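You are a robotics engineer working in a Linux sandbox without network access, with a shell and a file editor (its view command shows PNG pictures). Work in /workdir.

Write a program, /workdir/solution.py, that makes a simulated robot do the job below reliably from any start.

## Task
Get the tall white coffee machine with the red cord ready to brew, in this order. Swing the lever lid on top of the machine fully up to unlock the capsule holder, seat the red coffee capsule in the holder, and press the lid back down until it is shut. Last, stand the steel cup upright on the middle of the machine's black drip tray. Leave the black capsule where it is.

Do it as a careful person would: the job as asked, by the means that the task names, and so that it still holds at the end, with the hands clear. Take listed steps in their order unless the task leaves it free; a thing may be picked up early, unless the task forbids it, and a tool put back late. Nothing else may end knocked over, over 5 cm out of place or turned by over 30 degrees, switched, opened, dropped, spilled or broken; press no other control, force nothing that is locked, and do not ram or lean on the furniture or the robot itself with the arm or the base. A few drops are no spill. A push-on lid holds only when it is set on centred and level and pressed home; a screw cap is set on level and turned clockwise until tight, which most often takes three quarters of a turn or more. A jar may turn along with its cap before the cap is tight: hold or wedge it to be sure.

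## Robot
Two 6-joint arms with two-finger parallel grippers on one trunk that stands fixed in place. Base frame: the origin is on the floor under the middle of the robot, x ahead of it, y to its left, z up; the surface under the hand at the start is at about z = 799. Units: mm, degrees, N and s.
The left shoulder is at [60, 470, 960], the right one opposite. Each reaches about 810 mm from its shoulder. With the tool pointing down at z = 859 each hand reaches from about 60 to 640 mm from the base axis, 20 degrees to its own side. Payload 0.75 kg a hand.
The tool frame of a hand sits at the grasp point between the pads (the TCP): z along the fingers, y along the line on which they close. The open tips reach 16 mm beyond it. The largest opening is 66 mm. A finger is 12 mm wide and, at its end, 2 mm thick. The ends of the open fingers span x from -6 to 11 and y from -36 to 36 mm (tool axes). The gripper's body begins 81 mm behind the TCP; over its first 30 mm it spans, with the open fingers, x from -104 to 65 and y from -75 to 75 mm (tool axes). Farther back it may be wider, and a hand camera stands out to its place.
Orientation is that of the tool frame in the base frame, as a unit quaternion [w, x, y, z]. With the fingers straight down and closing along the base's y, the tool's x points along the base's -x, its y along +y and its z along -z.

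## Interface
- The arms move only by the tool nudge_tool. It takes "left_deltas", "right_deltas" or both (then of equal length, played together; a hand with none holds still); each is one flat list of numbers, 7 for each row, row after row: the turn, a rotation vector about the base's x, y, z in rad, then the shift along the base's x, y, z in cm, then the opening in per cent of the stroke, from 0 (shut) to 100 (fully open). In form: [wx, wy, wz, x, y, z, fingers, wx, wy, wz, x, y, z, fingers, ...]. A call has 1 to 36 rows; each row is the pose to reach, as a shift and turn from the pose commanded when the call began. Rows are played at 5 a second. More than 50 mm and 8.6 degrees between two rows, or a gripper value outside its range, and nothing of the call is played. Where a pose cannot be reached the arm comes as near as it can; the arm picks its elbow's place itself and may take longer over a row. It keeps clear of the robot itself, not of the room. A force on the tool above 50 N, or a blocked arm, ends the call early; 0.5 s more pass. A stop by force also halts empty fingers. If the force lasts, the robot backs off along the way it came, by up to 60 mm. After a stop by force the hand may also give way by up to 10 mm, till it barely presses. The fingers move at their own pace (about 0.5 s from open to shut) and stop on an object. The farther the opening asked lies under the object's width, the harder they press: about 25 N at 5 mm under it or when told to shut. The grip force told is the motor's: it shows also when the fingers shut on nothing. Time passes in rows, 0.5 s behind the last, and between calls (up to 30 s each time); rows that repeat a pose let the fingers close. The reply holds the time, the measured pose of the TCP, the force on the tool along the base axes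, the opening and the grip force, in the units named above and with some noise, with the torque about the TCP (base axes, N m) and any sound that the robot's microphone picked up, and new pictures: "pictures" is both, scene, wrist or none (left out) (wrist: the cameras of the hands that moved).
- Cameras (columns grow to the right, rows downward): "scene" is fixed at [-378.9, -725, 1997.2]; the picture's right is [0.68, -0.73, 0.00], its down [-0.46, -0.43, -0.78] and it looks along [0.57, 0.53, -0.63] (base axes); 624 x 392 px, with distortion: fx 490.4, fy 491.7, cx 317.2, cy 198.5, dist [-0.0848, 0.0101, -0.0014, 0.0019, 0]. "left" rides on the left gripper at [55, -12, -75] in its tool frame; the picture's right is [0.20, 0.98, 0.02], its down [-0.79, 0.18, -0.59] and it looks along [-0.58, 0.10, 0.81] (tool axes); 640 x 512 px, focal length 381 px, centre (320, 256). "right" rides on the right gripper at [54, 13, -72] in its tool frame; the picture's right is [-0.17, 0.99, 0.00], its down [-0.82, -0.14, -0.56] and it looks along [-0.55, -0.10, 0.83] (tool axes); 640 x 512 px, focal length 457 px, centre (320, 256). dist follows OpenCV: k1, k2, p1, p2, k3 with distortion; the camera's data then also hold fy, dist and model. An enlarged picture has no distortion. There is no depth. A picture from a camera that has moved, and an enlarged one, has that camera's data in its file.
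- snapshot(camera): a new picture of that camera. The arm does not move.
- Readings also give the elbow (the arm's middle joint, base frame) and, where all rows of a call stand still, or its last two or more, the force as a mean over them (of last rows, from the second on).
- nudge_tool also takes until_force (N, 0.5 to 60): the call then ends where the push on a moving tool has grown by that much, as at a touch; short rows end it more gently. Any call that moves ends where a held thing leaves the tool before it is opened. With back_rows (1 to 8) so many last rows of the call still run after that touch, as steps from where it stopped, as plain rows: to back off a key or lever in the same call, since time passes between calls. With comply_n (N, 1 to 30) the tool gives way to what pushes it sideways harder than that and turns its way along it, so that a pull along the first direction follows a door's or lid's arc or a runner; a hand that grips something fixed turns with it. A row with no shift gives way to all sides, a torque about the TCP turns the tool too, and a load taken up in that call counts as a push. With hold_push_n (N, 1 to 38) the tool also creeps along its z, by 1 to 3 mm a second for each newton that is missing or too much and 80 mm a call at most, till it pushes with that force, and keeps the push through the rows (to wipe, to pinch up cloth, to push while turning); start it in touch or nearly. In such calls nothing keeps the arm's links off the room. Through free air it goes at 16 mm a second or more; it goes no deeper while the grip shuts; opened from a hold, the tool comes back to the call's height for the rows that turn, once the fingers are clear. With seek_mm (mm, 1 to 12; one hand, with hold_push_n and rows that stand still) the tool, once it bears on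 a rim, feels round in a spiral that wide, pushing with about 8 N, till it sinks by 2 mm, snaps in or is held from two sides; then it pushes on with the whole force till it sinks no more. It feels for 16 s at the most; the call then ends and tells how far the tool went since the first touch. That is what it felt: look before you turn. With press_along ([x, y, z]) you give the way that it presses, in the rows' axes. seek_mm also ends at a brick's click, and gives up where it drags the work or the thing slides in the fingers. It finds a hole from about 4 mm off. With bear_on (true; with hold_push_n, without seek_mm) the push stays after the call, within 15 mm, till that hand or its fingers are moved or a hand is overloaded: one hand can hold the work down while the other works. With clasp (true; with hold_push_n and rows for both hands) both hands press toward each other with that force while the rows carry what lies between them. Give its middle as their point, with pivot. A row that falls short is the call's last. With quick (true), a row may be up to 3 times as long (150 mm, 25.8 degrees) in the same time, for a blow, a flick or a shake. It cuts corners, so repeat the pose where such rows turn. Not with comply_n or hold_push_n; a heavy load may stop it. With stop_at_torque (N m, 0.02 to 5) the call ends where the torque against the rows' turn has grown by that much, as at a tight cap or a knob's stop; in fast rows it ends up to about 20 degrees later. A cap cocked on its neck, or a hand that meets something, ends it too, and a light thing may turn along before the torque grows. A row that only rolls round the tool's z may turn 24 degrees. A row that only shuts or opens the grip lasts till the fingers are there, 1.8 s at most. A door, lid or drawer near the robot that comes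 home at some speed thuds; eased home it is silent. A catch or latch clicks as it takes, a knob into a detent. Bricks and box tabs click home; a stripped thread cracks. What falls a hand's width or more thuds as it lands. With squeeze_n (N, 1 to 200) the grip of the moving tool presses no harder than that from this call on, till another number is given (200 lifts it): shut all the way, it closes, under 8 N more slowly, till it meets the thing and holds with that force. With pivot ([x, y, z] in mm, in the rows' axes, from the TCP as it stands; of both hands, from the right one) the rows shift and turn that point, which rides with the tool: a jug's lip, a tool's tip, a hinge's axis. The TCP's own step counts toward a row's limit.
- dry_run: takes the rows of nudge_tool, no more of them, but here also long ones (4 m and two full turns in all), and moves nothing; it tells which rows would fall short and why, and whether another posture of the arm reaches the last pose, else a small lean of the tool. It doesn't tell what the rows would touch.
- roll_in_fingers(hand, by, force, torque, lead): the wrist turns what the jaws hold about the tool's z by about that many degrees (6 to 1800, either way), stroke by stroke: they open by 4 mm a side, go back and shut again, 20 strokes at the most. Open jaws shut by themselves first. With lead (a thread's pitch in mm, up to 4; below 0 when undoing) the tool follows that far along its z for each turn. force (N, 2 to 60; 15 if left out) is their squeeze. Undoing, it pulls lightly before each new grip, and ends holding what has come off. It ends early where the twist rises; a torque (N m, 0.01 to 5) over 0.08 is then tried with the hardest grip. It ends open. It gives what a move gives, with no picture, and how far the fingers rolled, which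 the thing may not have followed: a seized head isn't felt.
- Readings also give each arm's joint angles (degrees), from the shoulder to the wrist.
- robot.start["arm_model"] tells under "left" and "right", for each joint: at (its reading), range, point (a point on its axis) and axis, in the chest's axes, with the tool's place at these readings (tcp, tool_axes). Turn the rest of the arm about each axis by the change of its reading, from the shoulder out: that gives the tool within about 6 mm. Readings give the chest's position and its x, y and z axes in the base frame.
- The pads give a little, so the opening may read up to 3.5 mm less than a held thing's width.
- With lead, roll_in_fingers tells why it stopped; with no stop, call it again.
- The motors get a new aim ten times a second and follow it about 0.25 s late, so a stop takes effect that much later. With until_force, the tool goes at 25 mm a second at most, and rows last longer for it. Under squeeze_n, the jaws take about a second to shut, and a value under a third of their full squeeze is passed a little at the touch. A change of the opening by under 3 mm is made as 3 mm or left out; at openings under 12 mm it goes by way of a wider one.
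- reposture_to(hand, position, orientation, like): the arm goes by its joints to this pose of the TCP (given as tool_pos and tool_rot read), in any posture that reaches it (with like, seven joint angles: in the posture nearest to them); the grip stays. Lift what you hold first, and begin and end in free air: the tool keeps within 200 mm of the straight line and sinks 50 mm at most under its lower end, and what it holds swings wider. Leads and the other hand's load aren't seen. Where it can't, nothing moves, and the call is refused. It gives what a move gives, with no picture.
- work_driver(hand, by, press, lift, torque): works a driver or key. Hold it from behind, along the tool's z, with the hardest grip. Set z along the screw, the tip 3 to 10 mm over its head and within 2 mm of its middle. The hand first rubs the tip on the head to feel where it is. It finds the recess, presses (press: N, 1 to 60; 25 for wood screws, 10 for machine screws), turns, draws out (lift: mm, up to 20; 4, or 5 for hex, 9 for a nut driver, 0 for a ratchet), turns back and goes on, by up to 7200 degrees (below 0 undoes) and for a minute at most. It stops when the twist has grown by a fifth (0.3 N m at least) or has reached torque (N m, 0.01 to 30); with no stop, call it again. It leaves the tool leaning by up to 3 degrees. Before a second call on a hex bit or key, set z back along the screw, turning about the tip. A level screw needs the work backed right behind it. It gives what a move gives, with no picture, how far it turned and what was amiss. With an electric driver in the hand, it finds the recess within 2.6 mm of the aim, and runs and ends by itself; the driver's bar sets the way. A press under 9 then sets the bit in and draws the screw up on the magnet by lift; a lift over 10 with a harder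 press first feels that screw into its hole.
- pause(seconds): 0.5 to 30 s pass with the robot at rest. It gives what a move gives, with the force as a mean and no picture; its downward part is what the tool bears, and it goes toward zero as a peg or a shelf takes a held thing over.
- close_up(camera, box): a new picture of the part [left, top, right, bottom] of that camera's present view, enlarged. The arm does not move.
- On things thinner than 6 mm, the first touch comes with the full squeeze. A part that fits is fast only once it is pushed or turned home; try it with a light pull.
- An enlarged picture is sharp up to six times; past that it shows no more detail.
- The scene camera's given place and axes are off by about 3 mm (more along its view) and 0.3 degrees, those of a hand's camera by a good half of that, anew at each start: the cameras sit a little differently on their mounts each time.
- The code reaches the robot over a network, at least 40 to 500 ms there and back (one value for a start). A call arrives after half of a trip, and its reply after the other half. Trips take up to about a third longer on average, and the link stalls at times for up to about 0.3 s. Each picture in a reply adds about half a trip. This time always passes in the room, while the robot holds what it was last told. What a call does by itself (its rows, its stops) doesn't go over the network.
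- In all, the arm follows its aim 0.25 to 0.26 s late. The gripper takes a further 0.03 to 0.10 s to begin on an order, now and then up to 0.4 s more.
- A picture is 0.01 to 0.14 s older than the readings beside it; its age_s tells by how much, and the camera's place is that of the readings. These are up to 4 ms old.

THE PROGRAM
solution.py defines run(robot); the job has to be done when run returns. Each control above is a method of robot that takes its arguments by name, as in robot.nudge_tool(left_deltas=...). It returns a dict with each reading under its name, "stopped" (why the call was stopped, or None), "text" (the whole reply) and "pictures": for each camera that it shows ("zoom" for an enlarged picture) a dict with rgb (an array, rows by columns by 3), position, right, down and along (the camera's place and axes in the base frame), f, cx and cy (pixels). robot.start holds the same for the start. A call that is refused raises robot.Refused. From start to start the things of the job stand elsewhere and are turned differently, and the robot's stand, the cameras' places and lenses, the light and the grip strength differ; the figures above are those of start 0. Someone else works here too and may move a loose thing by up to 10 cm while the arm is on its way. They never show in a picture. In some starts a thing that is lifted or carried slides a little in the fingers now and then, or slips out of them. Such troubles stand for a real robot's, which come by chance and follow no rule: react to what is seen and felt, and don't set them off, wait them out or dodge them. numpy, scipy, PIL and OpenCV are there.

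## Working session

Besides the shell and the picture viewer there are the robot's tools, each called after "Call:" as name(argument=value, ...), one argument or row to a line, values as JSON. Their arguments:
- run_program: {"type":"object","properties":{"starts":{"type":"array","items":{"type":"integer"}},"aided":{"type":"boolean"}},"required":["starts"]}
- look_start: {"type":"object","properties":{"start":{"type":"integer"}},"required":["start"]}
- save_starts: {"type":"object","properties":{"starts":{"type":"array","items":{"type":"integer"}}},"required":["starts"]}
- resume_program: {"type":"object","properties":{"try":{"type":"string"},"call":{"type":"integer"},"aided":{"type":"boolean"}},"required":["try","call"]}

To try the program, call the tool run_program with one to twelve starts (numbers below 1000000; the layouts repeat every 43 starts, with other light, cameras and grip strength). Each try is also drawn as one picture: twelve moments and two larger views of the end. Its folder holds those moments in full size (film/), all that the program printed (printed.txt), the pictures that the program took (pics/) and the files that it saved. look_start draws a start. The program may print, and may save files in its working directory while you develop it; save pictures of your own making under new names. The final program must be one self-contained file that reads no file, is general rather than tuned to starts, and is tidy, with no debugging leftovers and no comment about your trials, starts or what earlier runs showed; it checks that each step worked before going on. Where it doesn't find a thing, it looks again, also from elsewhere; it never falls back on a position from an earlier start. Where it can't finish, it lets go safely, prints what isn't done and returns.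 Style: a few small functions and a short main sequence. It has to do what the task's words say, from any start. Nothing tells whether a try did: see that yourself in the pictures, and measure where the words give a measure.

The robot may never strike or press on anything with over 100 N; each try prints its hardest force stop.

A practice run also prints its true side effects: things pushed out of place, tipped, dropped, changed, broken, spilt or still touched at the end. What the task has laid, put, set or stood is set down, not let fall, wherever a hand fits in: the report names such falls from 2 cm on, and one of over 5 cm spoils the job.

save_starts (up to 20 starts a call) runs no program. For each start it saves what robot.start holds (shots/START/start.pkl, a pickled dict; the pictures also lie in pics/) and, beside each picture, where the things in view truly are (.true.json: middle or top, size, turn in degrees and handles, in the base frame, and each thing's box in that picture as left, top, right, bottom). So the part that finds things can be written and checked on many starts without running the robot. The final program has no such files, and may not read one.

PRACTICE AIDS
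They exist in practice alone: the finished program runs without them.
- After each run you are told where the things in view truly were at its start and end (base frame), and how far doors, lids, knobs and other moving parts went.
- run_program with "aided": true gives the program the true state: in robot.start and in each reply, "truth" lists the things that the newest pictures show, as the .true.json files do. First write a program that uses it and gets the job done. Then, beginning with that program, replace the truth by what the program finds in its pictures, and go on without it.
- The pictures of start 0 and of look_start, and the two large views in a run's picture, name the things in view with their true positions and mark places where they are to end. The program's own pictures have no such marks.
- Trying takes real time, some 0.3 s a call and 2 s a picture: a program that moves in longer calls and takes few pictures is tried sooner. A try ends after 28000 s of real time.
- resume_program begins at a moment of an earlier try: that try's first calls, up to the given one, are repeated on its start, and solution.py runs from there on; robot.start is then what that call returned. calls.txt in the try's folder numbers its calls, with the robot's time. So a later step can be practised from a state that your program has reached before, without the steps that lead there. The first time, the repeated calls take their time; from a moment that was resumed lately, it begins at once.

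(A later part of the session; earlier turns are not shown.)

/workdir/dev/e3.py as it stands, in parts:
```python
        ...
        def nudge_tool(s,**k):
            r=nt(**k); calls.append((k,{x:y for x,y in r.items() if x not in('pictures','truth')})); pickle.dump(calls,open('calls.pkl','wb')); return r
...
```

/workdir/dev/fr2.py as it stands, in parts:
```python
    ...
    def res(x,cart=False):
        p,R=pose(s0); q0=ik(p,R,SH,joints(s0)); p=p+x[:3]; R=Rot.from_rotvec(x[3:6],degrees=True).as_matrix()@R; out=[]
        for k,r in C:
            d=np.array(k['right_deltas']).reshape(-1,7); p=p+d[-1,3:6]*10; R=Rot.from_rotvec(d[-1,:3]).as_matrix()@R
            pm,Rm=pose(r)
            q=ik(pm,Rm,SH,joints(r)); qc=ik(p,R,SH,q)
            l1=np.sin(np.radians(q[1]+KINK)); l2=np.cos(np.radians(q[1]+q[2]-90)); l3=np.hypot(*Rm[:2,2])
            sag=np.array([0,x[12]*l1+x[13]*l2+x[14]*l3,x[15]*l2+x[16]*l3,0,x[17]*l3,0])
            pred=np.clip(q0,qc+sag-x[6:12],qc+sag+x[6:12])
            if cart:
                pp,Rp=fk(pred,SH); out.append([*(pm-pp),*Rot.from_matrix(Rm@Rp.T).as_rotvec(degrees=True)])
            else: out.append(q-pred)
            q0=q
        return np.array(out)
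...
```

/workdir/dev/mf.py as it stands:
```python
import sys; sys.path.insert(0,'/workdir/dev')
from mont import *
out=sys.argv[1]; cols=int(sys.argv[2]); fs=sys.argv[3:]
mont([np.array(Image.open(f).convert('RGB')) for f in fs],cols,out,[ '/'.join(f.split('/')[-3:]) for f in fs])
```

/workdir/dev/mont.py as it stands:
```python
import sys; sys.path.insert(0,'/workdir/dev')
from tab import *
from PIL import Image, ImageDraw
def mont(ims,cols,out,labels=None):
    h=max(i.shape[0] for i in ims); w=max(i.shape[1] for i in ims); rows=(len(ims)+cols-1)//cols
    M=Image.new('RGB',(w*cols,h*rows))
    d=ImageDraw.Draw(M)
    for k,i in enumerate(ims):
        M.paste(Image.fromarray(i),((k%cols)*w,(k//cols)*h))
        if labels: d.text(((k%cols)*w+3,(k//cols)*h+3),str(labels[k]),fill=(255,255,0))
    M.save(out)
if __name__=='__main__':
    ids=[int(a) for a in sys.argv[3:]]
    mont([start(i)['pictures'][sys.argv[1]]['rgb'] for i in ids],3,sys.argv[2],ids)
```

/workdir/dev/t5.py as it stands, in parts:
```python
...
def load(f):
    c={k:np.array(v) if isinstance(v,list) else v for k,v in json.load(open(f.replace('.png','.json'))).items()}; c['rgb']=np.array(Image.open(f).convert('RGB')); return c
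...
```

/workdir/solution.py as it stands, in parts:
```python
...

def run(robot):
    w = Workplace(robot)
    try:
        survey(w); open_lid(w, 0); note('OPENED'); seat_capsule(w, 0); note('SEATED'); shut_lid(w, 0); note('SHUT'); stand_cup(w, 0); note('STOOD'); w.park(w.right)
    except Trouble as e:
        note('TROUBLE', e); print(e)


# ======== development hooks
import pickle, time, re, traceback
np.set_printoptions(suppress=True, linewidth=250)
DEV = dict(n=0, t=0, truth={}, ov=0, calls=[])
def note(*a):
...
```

Call:
run_program(
  starts=[3,10,0,21],
  aided=true,
)

```text
start 3: the program ran to its end; ended at 279 s after 165 calls; force stops 0; side effects: none; picture: runs/017_start3/film.png
truly, at the start (base frame, mm): capsule lid middle [627.0, -384.0, 1143.0], turned to -0.0 degrees (shut 0.0, open 100.0); coffee capsule middle [497.0, 152.0, 813.0], turned 71.0 degrees; capsule holder top [623.0, -385.0, 1104.0], turned -88.0 degrees; steel cup middle [576.0, 285.0, 839.0], turned -118.0 degrees; coffee machine drip tray top [596.0, -386.0, 866.0], turned -88.0 degrees; long coffee key middle [556.0, -405.0, 1042.0], slid to -0.0 (shut 0.0, open 2.0); espresso key middle [555.0, -369.0, 1042.0], slid to -0.0 (shut 0.0, open 2.0); capsule coffee machine middle [673.0, -383.0, 961.0], turned -88.0 degrees
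truly, at the end (base frame, mm): capsule lid middle [627.0, -383.0, 1143.0], turned to -0.0 degrees (shut 0.0, open 100.0); steel cup middle [593.0, -384.0, 906.0], turned 125.0 degrees; espresso key middle [554.0, -368.0, 1042.0], slid to -0.0 (shut 0.0, open 2.0); long coffee key middle [556.0, -404.0, 1042.0], slid to -0.0 (shut 0.0, open 2.0); capsule coffee machine middle [672.0, -382.0, 961.0], turned -88.0 degrees; coffee machine tank middle [772.0, -378.0, 939.0], turned -88.0 degrees; long spoon middle [476.0, 736.0, 801.0], turned 174.0 degrees
truly, parts that move: capsule lid turns from 0 (shut) to 100 (open) degrees: -0 at the start, -0 to 100 on the way, -0 at the end; long coffee key slides from 0 (shut) to 2 (open) mm: -0 at the start, -0 to -0 on the way, -0 at the end; espresso key slides from 0 (shut) to 2 (open) mm: -0 at the start, -0 to -0 on the way, -0 at the end; humidifier mist dial turns from 0 (shut) to 120 (open) degrees: 0 at the start, 0 to 0 on the way, 0 at the end; long counter near door turns from 0 (shut) to 100 (open) degrees: 0 at the start, 0 to 0 on the way, 0 at the end; long counter far door turns from 0 (shut) to 100 (open) degrees: 0 at the start, 0 to 0 on the way, 0 at the end; toaster lever slides from 0 (shut) to 76 (open) mm: -0 at the start, -0 to -0 on the way, -0 at the end
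the cup does not stand on the tray

start 10: the program ran to its end; ended at 138 s after 84 calls; force stops 0; side effects: none; picture: runs/017_start10/film.png
truly, at the start (base frame, mm): capsule lid middle [381.0, -844.0, 1151.0], turned to -0.0 degrees (shut 0.0, open 100.0); coffee capsule middle [647.0, -431.0, 820.0], turned 148.0 degrees; capsule holder top [377.0, -842.0, 1112.0], turned -126.0 degrees; steel cup middle [719.0, -208.0, 848.0], turned -154.0 degrees; coffee machine drip tray top [355.0, -826.0, 874.0], turned -126.0 degrees; long coffee key middle [311.0, -817.0, 1050.0], slid to -0.0 (shut 0.0, open 2.0); espresso key middle [332.0, -788.0, 1050.0], slid to -0.0 (shut 0.0, open 2.0); capsule coffee machine middle [418.0, -871.0, 969.0], turned -126.0 degrees
truly, at the end (base frame, mm): capsule lid middle [381.0, -846.0, 1160.0], turned to 7.2 degrees (shut 0.0, open 100.0); capsule holder top [376.0, -842.0, 1112.0], turned -126.0 degrees; steel cup middle [719.0, -208.0, 848.0], turned -154.0 degrees; coffee machine drip tray top [354.0, -827.0, 874.0], turned -126.0 degrees; espresso key middle [332.0, -788.0, 1050.0], slid to -0.0 (shut 0.0, open 2.0); long coffee key middle [310.0, -817.0, 1050.0], slid to -0.0 (shut 0.0, open 2.0); capsule coffee machine middle [416.0, -872.0, 969.0], turned -126.0 degrees; coffee machine tank middle [497.0, -930.0, 947.0], turned -126.0 degrees
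truly, parts that move: capsule lid turns from 0 (shut) to 100 (open) degrees: -0 at the start, -0 to 100 on the way, 7.2 at the end; long coffee key slides from 0 (shut) to 2 (open) mm: -0 at the start, -0 to -0 on the way, -0 at the end; espresso key slides from 0 (shut) to 2 (open) mm: -0 at the start, -0 to -0 on the way, -0 at the end; humidifier mist dial turns from 0 (shut) to 120 (open) degrees: 0 at the start, 0 to 0 on the way, 0 at the end; long counter near door turns from 0 (shut) to 100 (open) degrees: 0 at the start, 0 to 0 on the way, 0 at the end
the lid is not shut

start 0: the program ran to its end; ended at 135 s after 91 calls; force stops 0; side effects: none; picture: runs/017_start0/film.png
truly, at the start (base frame, mm): capsule lid middle [554.0, -216.0, 1143.0], turned to -0.0 degrees (shut 0.0, open 100.0); coffee capsule middle [471.0, 359.0, 813.0], turned -3.0 degrees; steel cup middle [413.0, 546.0, 839.0], turned 108.0 degrees; coffee machine drip tray top [522.0, -217.0, 866.0], turned -88.0 degrees; long coffee key middle [482.0, -236.0, 1042.0], slid to -0.0 (shut 0.0, open 2.0); television power key middle [575.0, -612.0, 1064.0], slid to -0.0 (shut 0.0, open 2.0); espresso key middle [481.0, -200.0, 1042.0], slid to -0.0 (shut 0.0, open 2.0); capsule coffee machine middle [599.0, -215.0, 962.0], turned -88.0 degrees
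truly, at the end (base frame, mm): capsule lid middle [645.0, -212.0, 1202.0], turned to 100.0 degrees (shut 0.0, open 100.0); coffee capsule middle [552.0, -213.0, 1118.0], turned -95.0 degrees; capsule holder top [549.0, -214.0, 1104.0], turned -89.0 degrees; steel cup middle [413.0, 546.0, 839.0], turned 108.0 degrees; coffee machine drip tray top [522.0, -214.0, 866.0], turned -89.0 degrees; espresso key middle [481.0, -197.0, 1042.0], slid to -0.0 (shut 0.0, open 2.0); long coffee key middle [482.0, -233.0, 1042.0], slid to -0.0 (shut 0.0, open 2.0); capsule coffee machine middle [599.0, -213.0, 962.0], turned -89.0 degrees; coffee machine tank middle [699.0, -212.0, 939.0], turned -89.0 degrees
truly, parts that move: capsule lid turns from 0 (shut) to 100 (open) degrees: -0 at the start, -0 to 100 on the way, 100 at the end; long coffee key slides from 0 (shut) to 2 (open) mm: -0 at the start, -0 to -0 on the way, -0 at the end; television power key slides from 0 (shut) to 2 (open) mm: -0 at the start, -0 to -0 on the way, -0 at the end; espresso key slides from 0 (shut) to 2 (open) mm: -0 at the start, -0 to -0 on the way, -0 at the end; humidifier mist dial turns from 0 (shut) to 120 (open) degrees: 0 at the start, 0 to 0 on the way, 0 at the end; long counter near door turns from 0 (shut) to 100 (open) degrees: 0 at the start, 0 to 0 on the way, 0 at the end; long counter far door turns from 0 (shut) to 100 (open) degrees: 0 at the start, 0 to 0 on the way, 0 at the end
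the capsule does not sit in the holder

start 21: the program ran to its end; ended at 192 s after 116 calls; force stops 0; side effects: none; picture: runs/017_start21/film.png
truly, at the start (base frame, mm): capsule lid middle [442.0, -764.0, 1144.0], turned to -0.0 degrees (shut 0.0, open 100.0); coffee capsule middle [699.0, -302.0, 813.0], turned -106.0 degrees; steel cup middle [725.0, -214.0, 840.0], turned -51.0 degrees; coffee machine drip tray top [415.0, -748.0, 867.0], turned -121.0 degrees; long coffee key middle [370.0, -743.0, 1043.0], slid to -0.0 (shut 0.0, open 2.0); espresso key middle [389.0, -712.0, 1043.0], slid to -0.0 (shut 0.0, open 2.0); capsule coffee machine middle [481.0, -787.0, 962.0], turned -121.0 degrees
truly, at the end (base frame, mm): capsule lid middle [435.0, -759.0, 1144.0], turned to -0.0 degrees (shut 0.0, open 100.0); coffee capsule middle [427.0, -756.0, 1118.0], turned -155.0 degrees; steel cup middle [382.0, -733.0, 907.0], turned -128.0 degrees; coffee machine drip tray top [407.0, -744.0, 867.0], turned -121.0 degrees; espresso key middle [382.0, -707.0, 1043.0], slid to -0.0 (shut 0.0, open 2.0); long coffee key middle [363.0, -738.0, 1043.0], slid to -0.0 (shut 0.0, open 2.0); capsule coffee machine middle [473.0, -783.0, 962.0], turned -121.0 degrees; coffee machine tank middle [560.0, -834.0, 940.0], turned -121.0 degrees
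truly, parts that move: capsule lid turns from 0 (shut) to 100 (open) degrees: -0 at the start, -0 to 99.9 on the way, -0 at the end; long coffee key slides from 0 (shut) to 2 (open) mm: -0 at the start, -0 to -0 on the way, -0 at the end; espresso key slides from 0 (shut) to 2 (open) mm: -0 at the start, -0 to -0 on the way, -0 at the end; humidifier mist dial turns from 0 (shut) to 120 (open) degrees: 0 at the start, 0 to 0 on the way, 0 at the end; long counter near door turns from 0 (shut) to 100 (open) degrees: 0 at the start, 0 to 0 on the way, 0 at the end
the cup does not stand on the tray
```

```bash
cd /workdir && ./lg 3 SHUT -m | cut -c1-190; ./lg 21 SEATED -m | cut -c1-190
```

```text
== /workdir/runs/017_start3
107 SHUT
107 FETCH -12.7 -12.7 12.0
107  travel right [0] -8.5
108   mv r 15 [194.7 -471.3 999.5] e [0.9 0.9 0.4] q [1 -62 147 -1 75 1] F [5 3 7] 65.6
108 PICK left steel cup 12.0 0.0 65.0
108  travel left [0] -2.6
109   mv l 16 [516.4 348.8 979.5] e [-1.3 -0.8 1.1] q [-14 8 99 -3 47 7] F [-15 3 -3] 49.7
111 inspect steel cup [576.8 291.1 876.7] (array([572.6, 284.3, 877.9]), np.float64(1.3)) c=[576 285 839] t=0 a=111
111   correct l [0 0 -1.1 -0.2 1.3 0 ] -> [-0 0.2 0.1 -0.1 0.9 -0.1 0 -0 1 ]
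111 bystanders [-4 428]
112   mv l 8 [563.8 324.8 917.1] e [-0.5 0.3 0.3] q [-15 21 92 -2 40 5] F [-16 6 0] 49.7
114 inspect steel cup [571 284.2 877.6] (array([570.5, 284.5, 878.1]), np.float64(0.9)) c=[576 285 839] t=0 a=114
114   correct l [0 -0 -1.4 -0 0.9 0 ] -> [-0 0.2 0.1 -0.1 1.1 -0.2 0 -0 1.4]
114 bystanders [-4 428]
115   mv l 2 [576 320.1 902.7] e [-0.1 -0.3 1.1] q [-16 25 90 -2 39 5] F [-17 5 0] 49.7
116   mv l 7 [588.9 315.8 875.4] e [0.8 -0.4 0.9] q [-16 29 88 -2 37 5] F [-17 6 2] 49.7
117   fingers 0 4.9
118   mv l 6 [589.9 314.9 894.9] e [0.1 -0.2 1.2] q [-16 28 86 -2 39 5] F [-2 2 -11] 4.9
120 hold 4.9 [7.2 -35.5 -6.1] (array([-2 , -32.1, -12.6]), array([-0.5, -7.3, 0.2])) c=[587 280 860] t=3 a=120
120 handover 14.2 [475.4 -13.9 878 ] -52.3
120  travel left [0] -2.0
121   mv l 17 [500.3 4.2 895.3] e [-1.6 0 0.1] q [-46 55 35 -2 71 7] F [-17 19 -2] 4.6
123 hold 4.6 [-2 -32.1 -12.6] (array([-1 , -34.4, -6.8]), array([-2.3, 2.2, 0.7])) c=[476 -18 860] t=3 a=123
124   mv l 6 [503.1 5.9 880.7] e [-0.1 0.1 2.1] q [-45 52 43 -5 64 9] F [27 -28 -1] 4.6
125   mv l 1 [503.4 4.9 876.6] e [0.2 -0.9 1 ] q [-45 53 42 -6 63 9] F [-1 1 4] 4.6
126   mv l 1 [504.6 4.9 874.9] e [1.4 -0.9 2.3] q [-45 53 43 -6 63 9] F [12 -12 9] 4.6
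127   mv l 1 [506.8 5.1 874.6] e [3.6 -0.7 5 ] q [-44 53 43 -6 62 9] F [21 -20 13] 4.6
128   mv l 1 [507.3 5.3 874.4] e [4.1 -0.5 7.8] q [-44 53 43 -6 62 9] F [19 -18 13] 4.6
129   mv l 1 [507.5 5 875.9] e [0.2 -0.3 1.5] q [-44 53 43 -6 62 9] F [7 -6 0] 4.6
129 PUT 6.2
130   fingers 50 50.0
131   mv l 10 [497.2 21.1 943.2] e [0 -1 2.8] q [-44 45 46 -6 67 9] F [24 -24 3] 50.0
131  travel left [0] -2.0
132   mv l 22 [185.5 470.6 992.8] e [-0.9 1.1 2.2] q [0 -62 147 0 75 0] F [8 -1 6] 50.0
132 PICK right steel cup 11.4 15.0 45.0
132  travel right [0] -8.6
133   mv r 17 [460.5 -120.7 951.4] e [-0.8 0.3 0.5] q [32 15 103 51 29 -67] F [-10 -8 2] 49.7
135 inspect steel cup [479.7 -14.7 884.2] (array([485.6, -20.6, 876.5]), np.float64(1.2)) c=[482 -23 839] t=0 a=135
135   correct r [0 0 0.2 0.9 -0.8 0 ] -> [0.8 0.9 -0.1 -3.3 -1.3 1.4 -1.8 6.8 6.8]
135 bystanders [-24 408]
136   mv r 8 [502.6 -62.1 904.5] e [1.1 -0.5 0.6] q [35 30 88 49 27 -63] F [-11 -10 3] 49.7
138 inspect steel cup [485.8 -20.5 876.7] (array([484.5, -22.1, 878.1]), np.float64(1.5)) c=[482 -23 839] t=0 a=138
138   correct r [0 0 -1.3 0.6 -1.4 0 ] -> [0.8 0.9 -0.1 -3.4 -1.4 1.4 -2 7 6.5]
138 bystanders [-8 424]
139   mv r 2 [510 -47.3 896.2] e [0.9 -0.4 0.8] q [36 34 84 48 27 -61] F [-14 -10 1] 49.7
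140   mv r 7 [519.3 -28.5 874.5] e [0.2 -0.3 0.3] q [37 39 78 45 27 -58] F [-15 -11 2] 49.7
141   fingers 0 4.3
142   mv r 6 [517.9 -28 894.8] e [-1.2 -0.4 1.6] q [37 37 78 43 29 -55] F [0 0 -10] 4.3
144 hold 4.3 [5.8 32.9 -9.8] False c=[482 -14 860] t=3 a=144
144  travel right [13] -2.0
145   mv r 27 [403.6 -429.2 979.3] e [-0.7 -1.3 1.1] q [20 -20 145 -79 30 102] F [11 5 -1] 3.2
146   mv r 9 [502.8 -389.6 974.7] e [1.5 0.5 0.1] q [20 0 125 -78 29 101] F [-11 -4 -1] 3.2
148 hold 3.2 [5.8 32.9 -9.8] False c=[518 -362 938] t=19 a=148
149   mv r 8 [559.3 -404.5 968.1] e [-0.4 -0.4 0.5] q [15 9 115 -78 25 97] F [-13 -2 0] 3.2
150   mv r 1 [560.9 -404.6 967.3] e [1.2 -0.5 2.7] q [15 9 115 -79 25 99] F [-2 0 4] 3.2
151   mv r 1 [558.4 -404.3 959.4] e [-1.2 -0.2 -2.2] q [15 9 116 -80 25 100] F [0 0 2] 3.2
152   mv r 1 [558.6 -404.4 957.5] e [-1.1 -0.2 -1.1] q [15 10 116 -81 25 100] F [2 1 5] 3.2
153   mv r 1 [559 -404.5 954.4] e [-0.6 -0.3 -1.2] q [15 10 116 -82 25 102] F [2 1 4] 3.2
154   mv r 1 [559.2 -404.3 951.7] e [-0.5 -0.1 -0.9] q [15 10 116 -83 25 103] F [1 1 5] 3.2
155   mv r 1 [559.8 -403.9 949.9] e [0.2 0.3 0.3] q [15 11 116 -85 25 105] F [1 2 6] 3.0
156   mv r 1 [560.4 -404 949.6] e [0.7 0.2 3 ] q [15 11 116 -86 25 106] F [0 0 7] 2.7
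157   mv r 1 [560.6 -404.2 949.4] e [0.9 -0 5.7] q [15 11 116 -87 25 107] F [0 -2 10] 2.7
158   mv r 1 [561.5 -403.8 949.1] e [1.8 0.3 8.4] q [15 11 117 -88 25 108] F [0 0 12] 2.7
159   mv r 1 [561.4 -404.1 949.1] e [-0.2 -0.3 0 ] q [15 11 116 -88 25 108] F [1 -1 -1] 2.7
159 STAND -0.51
160   fingers 50 50.0
161   mv r 10 [516.6 -393.9 996.8] e [-0.6 -0.9 1.6] q [19 -1 122 -75 29 96] F [14 3 -3] 50.0
161  travel right [13] -2.0
162   mv r 12 [359.1 -384.8 1055.6] e [-0.5 -1.2 1.2] q [17 -20 114 -1 71 15] F [2 0 -9] 65.9
163   mv r 7 [449.9 -353.9 1052.6] e [-2 0.5 0.3] q [17 -2 96 -1 71 16] F [-13 -2 -4] 65.9
165   sight 1.0
165   correct r [0 -0.6 0.1 -0 0.7 -0.1] -> [0.8 0.9 -0.1 -3.3 -1 1.4 -0.3 6.9 8 ]
165 TROUBLE the cup does not stand on the tray
165 END t 278.7
== /workdir/runs/017_start21
62 SEATED
62  travel right [0] -21.4
63   mv r 7 [372.2 -689.8 1206.7] e [-0.5 -0.1 1.6] q [-43 -25 100 11 60 -16] F [9 -6 10] 65.8
65 lid angle 103.0 0.20717065 c=[514 -806 1203] n=99.8 a=65
65  travel right [0] -2.0
66   mv r 9 [483.2 -771 1306.8] e [1.1 2.2 2 ] q [-43 -11 89 33 23 -35] F [-9 9 -7] 65.8
67   mv r 6 [512.3 -790.7 1299.9] e [0.3 -0.4 1.3] q [-41 -4 83 30 22 -31] F [-10 9 -9] 65.8
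69   correct r [3.3 0.8 4.6 0.5 -0.5 0.1] -> [-0.2 0.4 0.1 0.2 1.5 1.5 33.9 -0.4 19.4]
70   mv r 8 [546.8 -808.9 1290.9] e [0.4 0.7 -0.8] q [-40 3 77 29 21 -31] F [-11 10 -7] 65.8
71   fingers 0 35.5
72   mv r 23 [397.9 -725 1180.3] e [0.2 0.2 5 ] q [-44 -16 97 10 59 -18] F [0 -1 6] 35.8
73   mv r 1 [397.9 -725.1 1180.3] e [0 -0.1 -0 ] q [-44 -16 97 10 59 -18] F [-1 -4 3] 35.6
74   fingers 66.0 65.6
75   mv r 8 [370 -708.5 1220.2] e [0.1 0.7 1.6] q [-46 -21 93 11 67 -19] F [3 0 -9] 65.6
75  travel right [0] -5.7
76   mv r 6 [401.7 -727.5 1228 ] e [-0.9 0.5 1.9] q [-43 -7 73 6 82 -14] F [-10 8 -14] 0.0
77   !! nudge_tool {'heard': 'click'}
77   mv r 15 [399.6 -725.3 1184.5] e [-3.3 3.1 27.7] q [-43 -13 90 7 67 -16] F [9 -8 25] 0.0
78   mv r 8 [403 -728.8 1211 ] e [0.4 -0.8 -0.1] q [-43 -8 78 6 78 -14] F [-10 8 -13] 0.0
78  travel right [1] -2.0
79   mv r 8 [287.3 -627.1 1227.7] e [0.8 0.4 -0.6] q [-40 -20 82 2 108 -11] F [8 -7 10] 65.9
80   mv r 2 [287.7 -627 1180.4] e [1.4 0.2 2.1] q [-40 -24 94 1 98 -11] F [8 -6 10] 65.9
82   sight 1.0
82   correct r [-6.3 -4.9 -2 -0 0.9 0.3] -> [0.3 0.4 0.1 -0.4 1.9 1.8 31.1 -5.6 19.2]
82 lid angle 0.0 0.34754097 c=[435 -759 1144] n=-0 a=82
82 SHUT
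82 PICK right steel cup 11.4 15.0 45.0
82  travel right [1] -1.1
83   mv r 21 [668.7 -296.5 1012.4] e [0.7 -0 1.3] q [11 25 79 29 35 -43] F [-17 -4 -1] 49.9
84   mv r 2 [666.2 -295.7 960 ] e [-1.3 -0 -1.6] q [12 28 84 35 28 -51] F [3 -1 6] 49.9
86 inspect steel cup [732 -209.8 894.8] (array([739.6, -215.6, 893 ]), np.float64(1.6)) c=[725 -214 840] t=0 a=86
86   correct r [0 0 1.8 1.3 -0.9 0 ] -> [0.3 0.4 0 -0.3 1.9 1.8 30.9 -5.8 18.9]
86 bystanders [-8 428]
87   mv r 8 [734.7 -258.1 920.5] e [0.2 -0.2 0.1] q [14 46 60 28 32 -41] F [-24 -6 0] 49.9
89 inspect steel cup [739.6 -215.5 893.4] (array([741.7, -215.4, 893.4]), np.float64(1.7)) c=[725 -214 840] t=0 a=89
89   correct r [-0 0 1.4 1.5 -0.9 0 ] -> [0.3 0.4 0 -0.2 1.8 1.9 30.5 -6.1 18.6]
89 bystanders [-8 428]
90   mv r 2 [752 -246.7 910.9] e [0.6 0.1 -0.2] q [15 52 51 25 35 -38] F [-27 -7 0] 49.9
91   mv r 7 [768.2 -234.7 890.4] e [-0.4 -0.4 0.5] q [15 59 40 23 38 -34] F [-32 -7 1] 49.9
92   fingers 0 5.3
93   mv r 6 [769.1 -234.3 911.2] e [0.1 0.4 2.7] q [16 58 37 21 41 -32] F [-1 -1 -11] 5.3
95 hold 5.3 [5.1 31.8 -10.3] False c=[727 -206 862] t=2 a=95
95  travel right [15] -2.0
96   mv r 27 [447.7 -324.2 1106.6] e [-2 1 -2.4] q [16 -20 116 20 41 -32] F [13 5 5] 4.7
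97   mv r 36 [314.9 -696.8 983.1] e [0.7 2.6 -3.6] q [-71 -20 147 75 43 -112] F [5 -13 -3] 3.8
98   mv r 7 [332.1 -752.2 989.2] e [-1.3 1.4 -0.5] q [-71 -9 136 75 43 -113] F [-1 13 -1] 3.8
100 hold 3.8 [5.1 31.8 -10.3] (array([3.4, 30.1, -6.1]), array([2.9, -6.3, -2.8])) c=[325 -722 937] t=17 a=100
101   mv r 8 [385.9 -764.9 981.6] e [0.2 -0.8 -0 ] q [-62 -2 126 68 39 -98] F [-8 11 -1] 3.8
102   mv r 1 [385.4 -762.3 977 ] e [-0.2 1.9 -1.8] q [-62 -1 127 70 38 -99] F [-1 -1 4] 3.8
103   mv r 1 [385.5 -763.1 975.3] e [-0.1 1 -0.4] q [-62 -1 127 69 38 -99] F [-2 7 2] 3.8
104   mv r 1 [385.6 -763.6 972.1] e [-0 0.6 -0.6] q [-62 -1 127 71 38 -101] F [-2 0 4] 3.8
105   mv r 1 [385.3 -763.3 969.1] e [-0.3 0.9 -0.5] q [-62 0 128 71 38 -102] F [0 -1 6] 3.8
106   mv r 1 [385.9 -764.1 966.1] e [0.3 0.1 -0.5] q [-62 0 128 71 38 -102] F [0 -3 5] 3.8
107   mv r 1 [385.8 -763.9 963.3] e [0.1 0.2 -0.4] q [-62 0 128 73 37 -103] F [-1 -1 5] 3.8
108   mv r 1 [386.3 -764.5 963.2] e [0.7 -0.4 2.5] q [-62 1 128 74 37 -104] F [0 -1 10] 3.8
109   mv r 1 [386.7 -765.1 963.2] e [1 -0.9 5.5] q [-62 1 128 75 37 -105] F [0 -1 12] 3.8
110   mv r 1 [387.1 -766 963.3] e [0.3 -0.9 0.1] q [-62 1 128 75 37 -105] F [0 -9 -1] 3.8
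110 STAND -0.41
111   fingers 50 49.9
112   mv r 10 [345.8 -758.1 1015.6] e [0.9 -0.3 2.9] q [-68 -10 129 63 45 -94] F [8 -13 -3] 49.9
112  travel right [14] -2.0
113   mv r 2 [325.7 -709.2 1013 ] e [-0.3 0.2 0.5] q [-68 -20 139 63 46 -94] F [4 -12 0] 65.9
114   mv r 10 [307.7 -648.4 1073.2] e [0.1 -0.6 0.2] q [-41 -28 119 4 68 -14] F [2 -3 -9] 65.9
116   sight 0.97
116   correct r [-2.8 -0.7 1.5 0.1 0.5 0.3] -> [0.4 0.4 0 -0.4 2.1 1.8 28.8 -7.5 21.2]
116 TROUBLE the cup does not stand on the tray
116 END t 192.3
```

View /workdir/runs/017_start3/film.png

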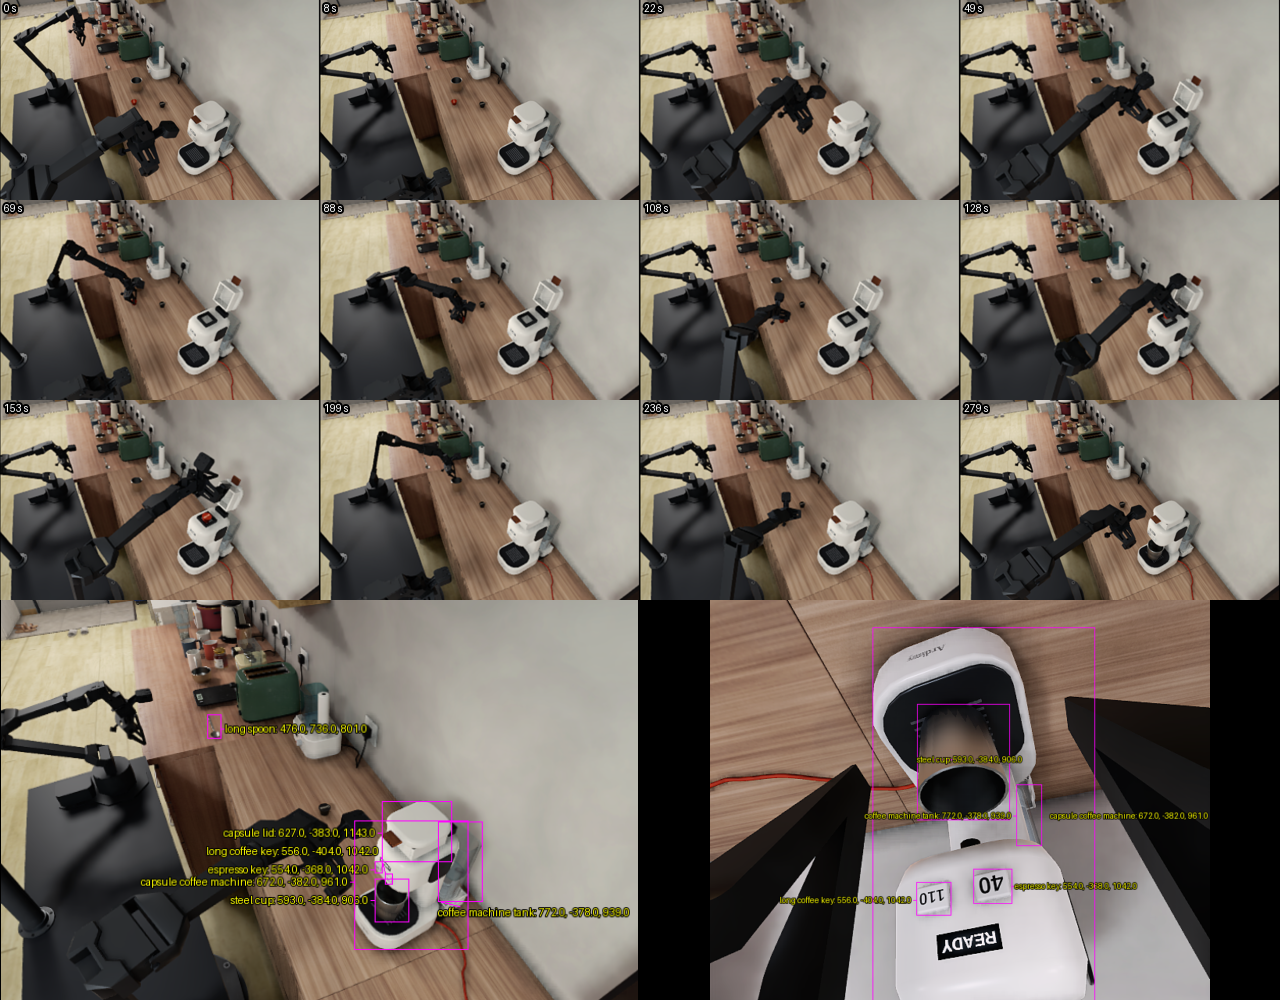

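```bash
cd /workdir && ./lg 10 OPENED -m | cut -c1-170; ./lg 0 'PICK right' | cut -c1-190; ls runs/017_start10/film runs/017_start10/ov*; ls runs/017_start0/ov* | tail -4;  ls runs/017_start3/ov* | tail -12
```

```text
== /workdir/runs/017_start10
30 OPENED
30 PICK right red capsule 11.4 15.0 58.0
30  travel right [2] -1.9
31   mv r 2 [302.4 -771.9 1248.5] e [-0.7 0.1 0.7] q [-60 -16 82 15 71 -26] F [-3 9 -12] 66.1
32   mv r 16 [556.9 -454.7 938.9] e [-0.7 0.1 1.4] q [-2 11 106 18 31 -39] F [3 -1 6] 66.1
34 inspect red capsule [645.4 -423.6 837.7] (array([648.5, -426 , 828.9]), np.float64(2.0)) c=[647 -431 820] t=0 a=34 | c=[659 -519 820] t=0 a=34
34   correct r [0 0 8.8 0.6 -1.9 0 ] -> [-1.6 0.2 0.9 3.8 1.8 0.6 13.1 0.6 13.1]
34 bystanders [-356 104] [-380 684] [16 428]
35   mv r 9 [620.7 -439 879.6] e [0.5 0.3 0.1] q [1 28 93 18 27 -36] F [-15 -1 2] 66.1
37 inspect red capsule [648.8 -429 834.8] (array([647.6, -430 , 838 ]), np.float64(1.4)) c=[647 -431 820] t=0 a=37 | c=[659 -519 820] t=0 a=37
37   correct r [0 0 -0.3 0.7 -1.2 0 ] -> [-1.5 0.2 0.8 3.8 1.7 0.7 12.8 0.6 12.3]
37 bystanders [-356 104] [-380 684] [16 428] [128 812]
38   mv r 2 [634.4 -435.3 868.8] e [0.3 -0.6 0.2] q [1 31 90 17 27 -36] F [-16 0 2] 66.1
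39   mv r 7 [649.5 -429.2 843.2] e [0.4 0.2 -0.1] q [2 36 86 18 25 -36] F [-15 -1 4] 66.1
40   fingers 0 36.2
41   mv r 6 [652.7 -429.2 866.4] e [1.6 0 4.9] q [2 34 85 16 27 -34] F [3 0 -9] 37.1
43 hold 36.2 [5.8 0.4 3.3] (array([4.9, 1.5, 1.9]), array([-0.4, 1.5, 0.2])) c=[648 -430 843] t=1 a=43 | c=[659 -519 820] t=0 a=43
43  travel right [15] -2.0
44   mv r 20 [386.5 -431.3 954.6] e [-2 1.4 -0 ] q [3 -20 140 16 27 -34] F [13 2 -2] 36.2
45   mv r 26 [290.7 -739.1 1196.7] e [-0.2 1.1 2.7] q [-56 -20 92 8 73 -23] F [-4 8 -12] 36.2
46   mv r 7 [323.6 -795.8 1197.9] e [-1.3 -1.3 0.9] q [-57 -8 80 8 73 -23] F [-5 11 -11] 36.2
48 hold 36.2 [4.9 1.5 1.9] (array([4.8, 1.6, 2.6]), array([0.3, -0.9, -0.2])) c=[315 -799 1172] t=2 a=48
48   sight 1.0
48   correct r [-5.5 4.3 -1.4 0.9 0.2 0.5] -> [-1.6 0.1 0.9 3.8 2.2 0.6 9 2.9 12.2]
49   mv r 10 [382.5 -835.9 1169.4] e [1.1 -0.9 1 ] q [-52 5 70 6 70 -19] F [-10 12 -10] 36.2
50   mv r 1 [382.5 -836 1169.4] e [1.1 -1 1 ] q [-52 5 70 6 70 -19] F [0 2 2] 36.2
51   mv r 1 [381.1 -834.6 1168.4] e [-0.4 0.3 -0.2] q [-52 5 70 6 70 -19] F [-4 7 -8] 36.2
53 hold 36.2 [4.8 1.6 2.6] False c=[378 -840 1144] t=1 a=53
53   sight 0.96
53   correct r [4.4 -1.7 -5.4 1 -2.5 0.1] -> [-1.3 0.2 0.8 4 1.9 0.9 9.8 0.9 6.9]
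54   mv r 2 [382.2 -835 1154.2] e [0.7 -0.1 1.6] q [-52 4 74 6 68 -20] F [11 -14 11] 36.2
55   mv r 1 [380.1 -836.5 1149.7] e [-1.4 -1.7 0.3] q [-52 4 74 6 67 -20] F [10 -14 10] 36.2
56   mv r 1 [380 -835.4 1147.2] e [-1.5 -0.6 0.8] q [-52 4 75 6 66 -20] F [10 -15 9] 36.2
57   mv r 1 [380 -834.6 1145.1] e [-1.5 0.2 1.8] q [-52 3 76 6 66 -20] F [10 -16 9] 36.2
58   mv r 1 [379.8 -834.6 1145.1] e [-1.7 0.3 4.8] q [-52 3 76 6 66 -20] F [11 -14 11] 36.2
59   mv r 1 [380.2 -834.8 1144.8] e [-1.4 0.1 7.5] q [-52 3 77 6 65 -20] F [10 -13 12] 36.2
60   mv r 1 [380.1 -834.7 1144.8] e [-0.1 0.2 0 ] q [-52 3 77 6 64 -20] F [-1 0 -2] 36.2
60 SEAT -2.7
61   fingers 66.0 39.1
62   mv r 10 [355.6 -815.8 1206.9] e [-0 0.4 1.4] q [-54 0 69 6 76 -19] F [1 -1 -8] 66.1
64   sight 1.0
64   correct r [1.1 0.1 -1 -0.1 0.2 0.5] -> [-1.3 0.2 0.8 4.1 2 0.8 10.8 0.5 6.4]
64 seated [-2.5 0.3 -2.8] 1.8 c=[373 -839 1125] t=0 a=64 t=[376 -842 1112] a=64
64 SEATED
64  travel right [0] -22.4
65   mv r 7 [302.6 -770.2 1202 ] e [-1.2 1.1 1.7] q [-60 -18 92 14 64 -28] F [7 -8 10] 66.1
67 lid angle 93.5 0.17280623 c=[454 -898 1209] n=100 a=67
67  travel right [0] -2.0
68   mv r 8 [394.8 -839.8 1309.2] e [1.1 1.9 1.9] q [-56 -8 82 34 33 -39] F [-7 10 -8] 66.1
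69   mv r 6 [421.4 -861 1299.7] e [-0.1 0.5 0.1] q [-54 -3 77 32 31 -37] F [-9 10 -9] 66.1
71   correct r [-11.7 10.8 7.8 0.2 -0.5 -0.1] -> [-1 0 0.5 4.2 0.9 1.1 0.8 7.7 3.8]
72   mv r 10 [454.1 -885.1 1291.2] e [0.7 -1 0.5] q [-52 8 66 27 32 -32] F [-10 13 -13] 66.1
73   fingers 0 35.7
74   mv r 22 [321.1 -791.2 1175.4] e [-5.5 2.7 4.3] q [-57 -10 88 11 64 -25] F [-9 7 7] 35.7
75   mv r 1 [318.6 -789.8 1176.1] e [-2.6 1.3 0.7] q [-57 -11 88 11 65 -25] F [-4 2 3] 35.7
76   fingers 66.0 65.5
77   mv r 8 [294.3 -770.2 1217.7] e [-0 0.5 1.6] q [-59 -14 84 11 72 -25] F [3 0 -8] 65.5
77  travel right [0] -6.7
78   mv r 7 [331.9 -797.5 1222.8] e [0.7 -0.2 0.8] q [-55 1 62 6 87 -19] F [-8 11 -15] 0.0
79   mv r 15 [325.4 -791.4 1183.4] e [-6 6 30.7] q [-55 -7 81 6 71 -22] F [3 -7 26] 0.0
80   mv r 8 [330.7 -797.3 1208 ] e [-0.5 -0 1.1] q [-55 0 67 5 83 -20] F [-9 11 -15] 0.0
80  travel right [1] -1.4
81   mv r 7 [222.4 -701.5 1221.5] e [1.8 0.5 1.8] q [-57 -11 71 -1 111 -23] F [8 -10 10] 66.1
82   mv r 6 [220.2 -700.9 1171.1] e [-0.9 0.4 1.6] q [-57 -16 86 -1 101 -23] F [6 -10 10] 66.1
84   sight 0.99
84   correct r [-0.5 -0.9 0.1 0.8 1.3 0.2] -> [-0.9 0.1 0.5 4 1.2 1 2.7 5.2 6.5]
84 lid angle 7.5 0.2940865 c=[381 -846 1160] n=7.2 a=84
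84 TROUBLE the lid is not shut
84 END t 137.4
== /workdir/runs/017_start0
58 PICK right red capsule 12.0 -0.0 58.0
61 inspect red capsule [401.1 -12.3 821.3] (array([395.7, -23.4, 813.8]), np.float64(1.7)) c=[397 -9 813] t=0 a=61 | c=[580 211 813] t=0 a=61
61   correct r [0 0 5.2 0.7 -1.5 0 ] -> [0.4 1.1 0.1 -1.5 -2.5 0.2 -7.7 -13.9 2.3]
61 bystanders [-352 968] [-228 -164] [-280 920] [-4 412]
64 inspect red capsule [397.2 -22.1 817.1] (array([396 , -23.4, 818.2]), np.float64(0.8)) c=[397 -9 813] t=0 a=64 | c=[580 211 813] t=0 a=64
64   correct r [0 -0 0.7 0.3 -0.8 0 ] -> [0.3 1 0.1 -1.5 -2.6 0.1 -7.8 -13.6 2.3]
64 bystanders [-352 968] [-228 -164] [-280 920] [-44 376] [20 460]
72 hold 37.4 [3.6 1.1 4.2] False c=[398 -7 835] t=1 a=72 | c=[580 211 813] t=0 a=72
77 hold 37.4 [3.6 1.1 4.2] False c=[471 -219 1169] t=1 a=77
77   sight 1.0
77   correct r [-5.9 -2.3 -0.9 0.4 0.4 1 ] -> [0.3 1 0.1 -1.4 -2.2 0 -11.9 -15 2.3]
80 hold 37.3 [3.6 1.1 4.2] (array([1.8, 0.1, 10.8]), array([-2.3, 21.3, 1.4])) c=[548 -213 1141] t=1 a=80
80   sight 0.75
80   correct r [-8.3 1 -2.8 0.4 0.4 0.9] -> [0.5 1.1 -0.1 -1.3 -1.9 0.2 -18.4 -15.8 0.5]
87 SEAT -2.8
91   sight 0.99
91   correct r [10.9 1.9 1 0 -0.5 0.9] -> [0.7 1.2 -0.4 -1.5 -1.8 0.2 -8.3 -15.4 -1.2]
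91 seated [9.1 1.2 -7 ] 14.3 c=[552 -213 1118] t=0 a=91 t=[549 -214 1104] a=91
91 TROUBLE the capsule does not sit in the holder
91 END t 135.3
runs/017_start10/ov_004_001.jpg
runs/017_start10/ov_004_002.jpg
runs/017_start10/ov_004_003.jpg
runs/017_start10/ov_006_004.jpg
runs/017_start10/ov_008_005.jpg
runs/017_start10/ov_009_006.jpg
runs/017_start10/ov_010_007.jpg
runs/017_start10/ov_013_008.jpg
runs/017_start10/ov_016_009.jpg
runs/017_start10/ov_019_010.jpg
runs/017_start10/ov_023_011.jpg
runs/017_start10/ov_030_012.jpg
runs/017_start10/ov_034_013.jpg
runs/017_start10/ov_037_014.jpg
runs/017_start10/ov_043_015.jpg
runs/017_start10/ov_048_016.jpg
runs/017_start10/ov_048_017.jpg
runs/017_start10/ov_053_018.jpg
runs/017_start10/ov_053_019.jpg
runs/017_start10/ov_064_020.jpg
runs/017_start10/ov_064_021.jpg
runs/017_start10/ov_071_022.jpg
runs/017_start10/ov_084_023.jpg

runs/017_start10/film:
00_0s.png
01_6s.png
02_8s.png
03_26s.png
04_41s.png
05_52s.png
06_63s.png
07_77s.png
08_89s.png
09_111s.png
10_126s.png
11_138s.png
runs/017_start0/ov_080_022.jpg
runs/017_start0/ov_080_023.jpg
runs/017_start0/ov_091_024.jpg
runs/017_start0/ov_091_025.jpg
runs/017_start3/ov_094_024.jpg
runs/017_start3/ov_107_025.jpg
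runs/017_start3/ov_111_026.jpg
runs/017_start3/ov_114_027.jpg
runs/017_start3/ov_120_028.jpg
runs/017_start3/ov_123_029.jpg
runs/017_start3/ov_135_030.jpg
runs/017_start3/ov_138_031.jpg
runs/017_start3/ov_144_032.jpg
runs/017_start3/ov_148_033.jpg
runs/017_start3/ov_165_034.jpg
runs/017_start3/ov_165_035.jpg
```

```bash
cd /workdir && ls runs/017_start10/pics | tail; python3 dev/mf.py dev/m1.png 3 runs/017_start10/ov_053_019.jpg runs/017_start10/ov_064_021.jpg $(ls runs/017_start10/pics/*right.png | tail -3) runs/017_start10/film/11_138s.png
```

```text
066_right.json
066_right.png
079_right.json
079_right.png
083_right.json
083_right.png
088_right.json
088_right.png
104_right.json
104_right.png
```

View /workdir/dev/m1.png

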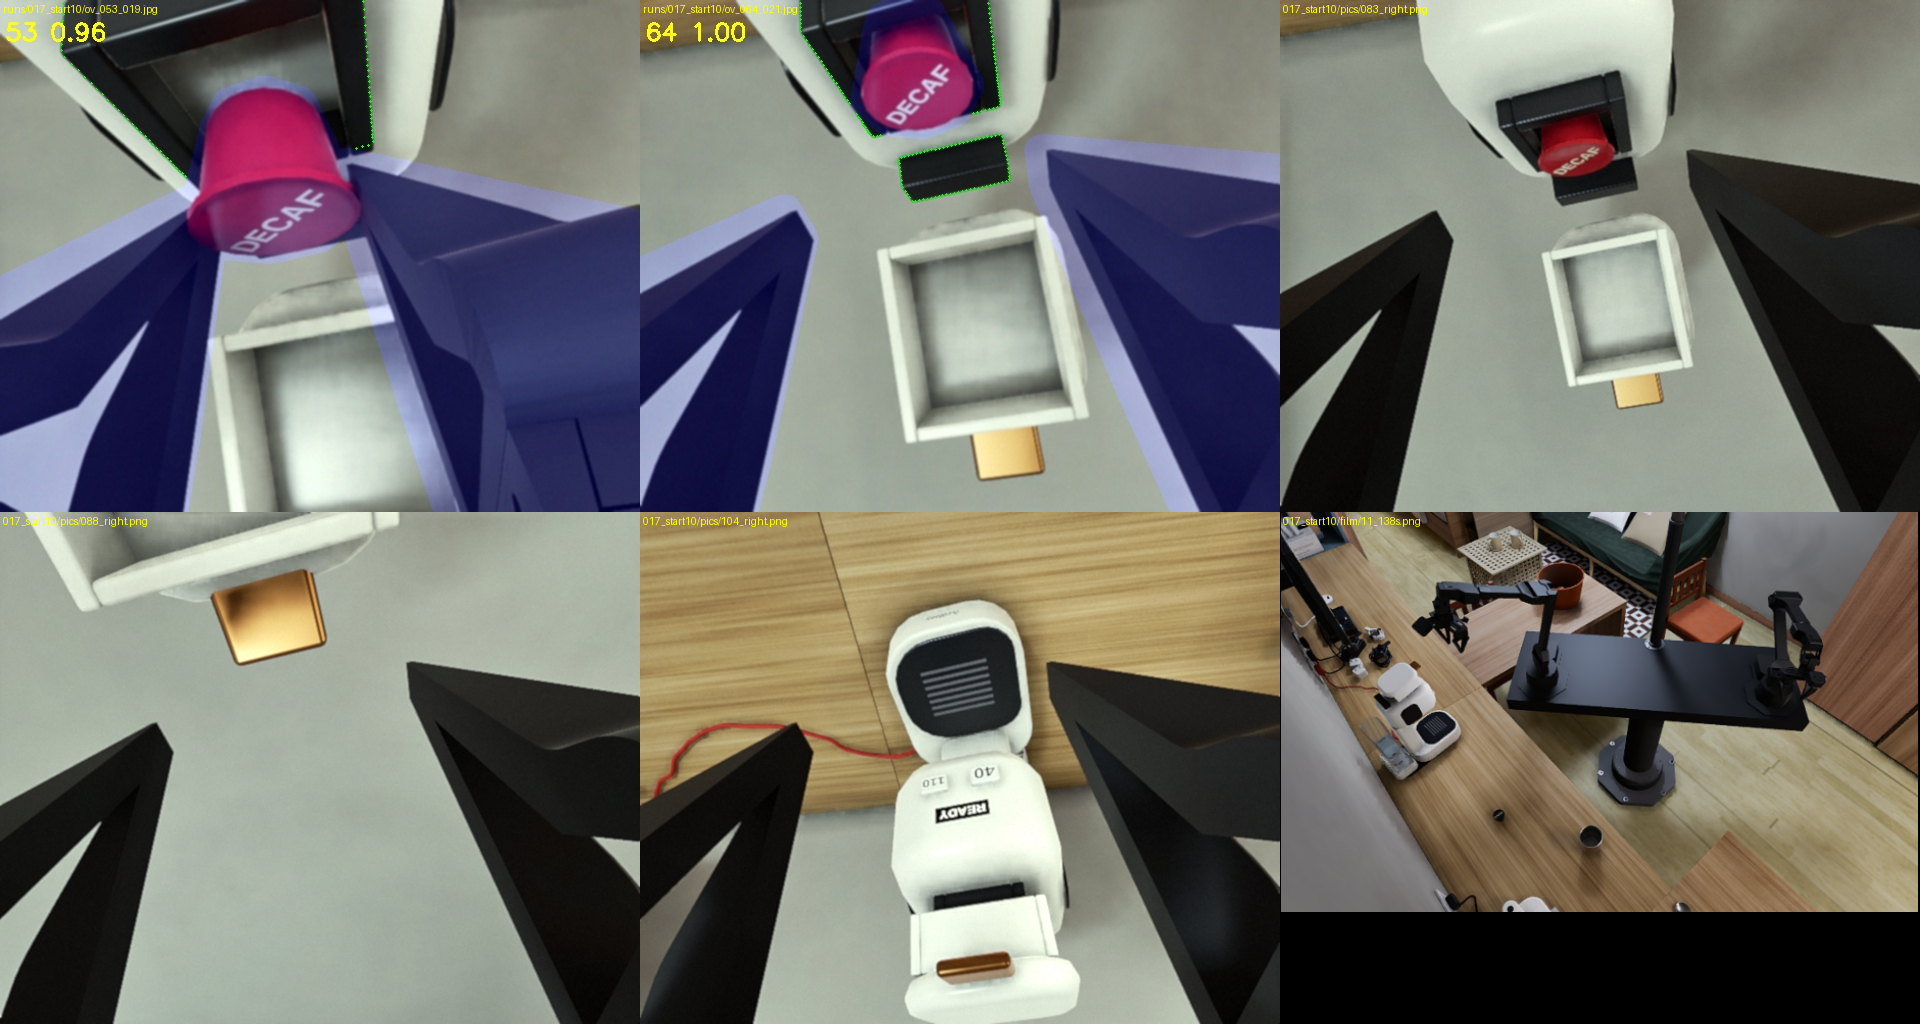

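```bash
cd /workdir && sed -n '70,86p' runs/017_start10/calls.txt | cut -c1-120; python3 - <<'EOF'
import pickle
C=pickle.load(open('/workdir/runs/017_start10/calls.pkl','rb'))
N=[c for c in C if c[0]=='nudge_tool']
calls=[c[1] for c in N[-9:]]
print([len(c['right_deltas'])//7 for c in calls])
open('/workdir/solution.py','w').write('CALLS='+repr(calls)+'''
def run(robot):
    for k,c in enumerate(CALLS):
        r=robot.nudge_tool(**c,pictures='both')
        print(k,r['right_tool_pos'],r['right_contact_force'],r.get('heard'),[t['now'] for t in r['truth'] if t['name']=='capsule lid'])
        if k==5:
            for j in range(3):
                r=robot.nudge_tool(right_deltas=[0,0,0,0,0,-0.6,0],pictures='both')
                print(' ',r['right_tool_pos'],r['right_contact_force'],r.get('heard'),r['stopped'],[t['now'] for t in r['truth'] if t['name']=='capsule lid'])
            robot.nudge_tool(right_deltas=[0,0,0,0,0,1.8,0])
        if k==6: break
''')
EOF
```

```text
70 110.7 s pause
71 110.8 s snapshot
72 113.5 s nudge_tool
73 114.9 s nudge_tool
74 119.9 s nudge_tool
75 120.8 s nudge_tool
76 122.2 s nudge_tool
77 124.4 s nudge_tool
78 126.4 s nudge_tool
79 130.0 s nudge_tool
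80 132.4 s nudge_tool
81 134.5 s nudge_tool
82 136.3 s nudge_tool
83 137.4 s pause
84 137.5 s snapshot
[22, 1, 3, 8, 7, 15, 8, 7, 6]
```

Call:
resume_program(
  try="017_start10",
  call=73,
  aided=true,
)

```text
start 10: the program ran to its end; ended at 136 s after 11 calls; force stops 0; side effects: none; picture: runs/018_start10/film.png
truly, at the start (base frame, mm): capsule lid middle [381.0, -844.0, 1151.0], turned to -0.0 degrees (shut 0.0, open 100.0); coffee capsule middle [647.0, -431.0, 820.0], turned 148.0 degrees; capsule holder top [377.0, -842.0, 1112.0], turned -126.0 degrees; steel cup middle [719.0, -208.0, 848.0], turned -154.0 degrees; coffee machine drip tray top [355.0, -826.0, 874.0], turned -126.0 degrees; long coffee key middle [311.0, -817.0, 1050.0], slid to -0.0 (shut 0.0, open 2.0); espresso key middle [332.0, -788.0, 1050.0], slid to -0.0 (shut 0.0, open 2.0); capsule coffee machine middle [418.0, -871.0, 969.0], turned -126.0 degrees
truly, at the end (base frame, mm): capsule lid middle [380.0, -845.0, 1151.0], turned to -0.0 degrees (shut 0.0, open 100.0); steel cup middle [719.0, -208.0, 848.0], turned -154.0 degrees; coffee machine drip tray top [354.0, -827.0, 874.0], turned -126.0 degrees; capsule coffee machine middle [416.0, -872.0, 969.0], turned -126.0 degrees; coffee machine tank middle [497.0, -930.0, 947.0], turned -126.0 degrees
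truly, parts that move: capsule lid turns from 0 (shut) to 100 (open) degrees: -0 at the start, -0 to 100 on the way, -0 at the end; long coffee key slides from 0 (shut) to 2 (open) mm: -0 at the start, -0 to -0 on the way, -0 at the end; espresso key slides from 0 (shut) to 2 (open) mm: -0 at the start, -0 to -0 on the way, -0 at the end; humidifier mist dial turns from 0 (shut) to 120 (open) degrees: 0 at the start, 0 to 0 on the way, 0 at the end; long counter near door turns from 0 (shut) to 100 (open) degrees: 0 at the start, 0 to 0 on the way, 0 at the end
0 [316.7, -805.0, 1173.3] [-9.5, 6.5, 8.5] None [2.7]
1 [314.5, -803.7, 1174.5] [-4.0, 3.5, 1.3] None [4.0]
2 [315.4, -804.5, 1176.6] [0.3, -2.5, 2.6] None [3.3]
3 [288.9, -784.1, 1216.6] [2.9, -0.4, -8.6] None [3.3]
4 [327.6, -811.7, 1221.5] [-8.2, 10.9, -14.7] None [3.3]
5 [321.2, -805.9, 1182.7] [1.9, -5.0, 26.9] None [1.9]
  [321.1, -805.5, 1182.0] [3.1, -6.6, 31.1] None None [1.8]
  [320.5, -805.2, 1178.6] [2.4, -6.8, 31.9] click None [0.3]
  [320.6, -805.0, 1177.4] [1.7, -7.8, 38.8] None None [-0.0]
6 [325.8, -812.7, 1206.9] [-8.3, 9.3, -12.6] None [-0.0]
```

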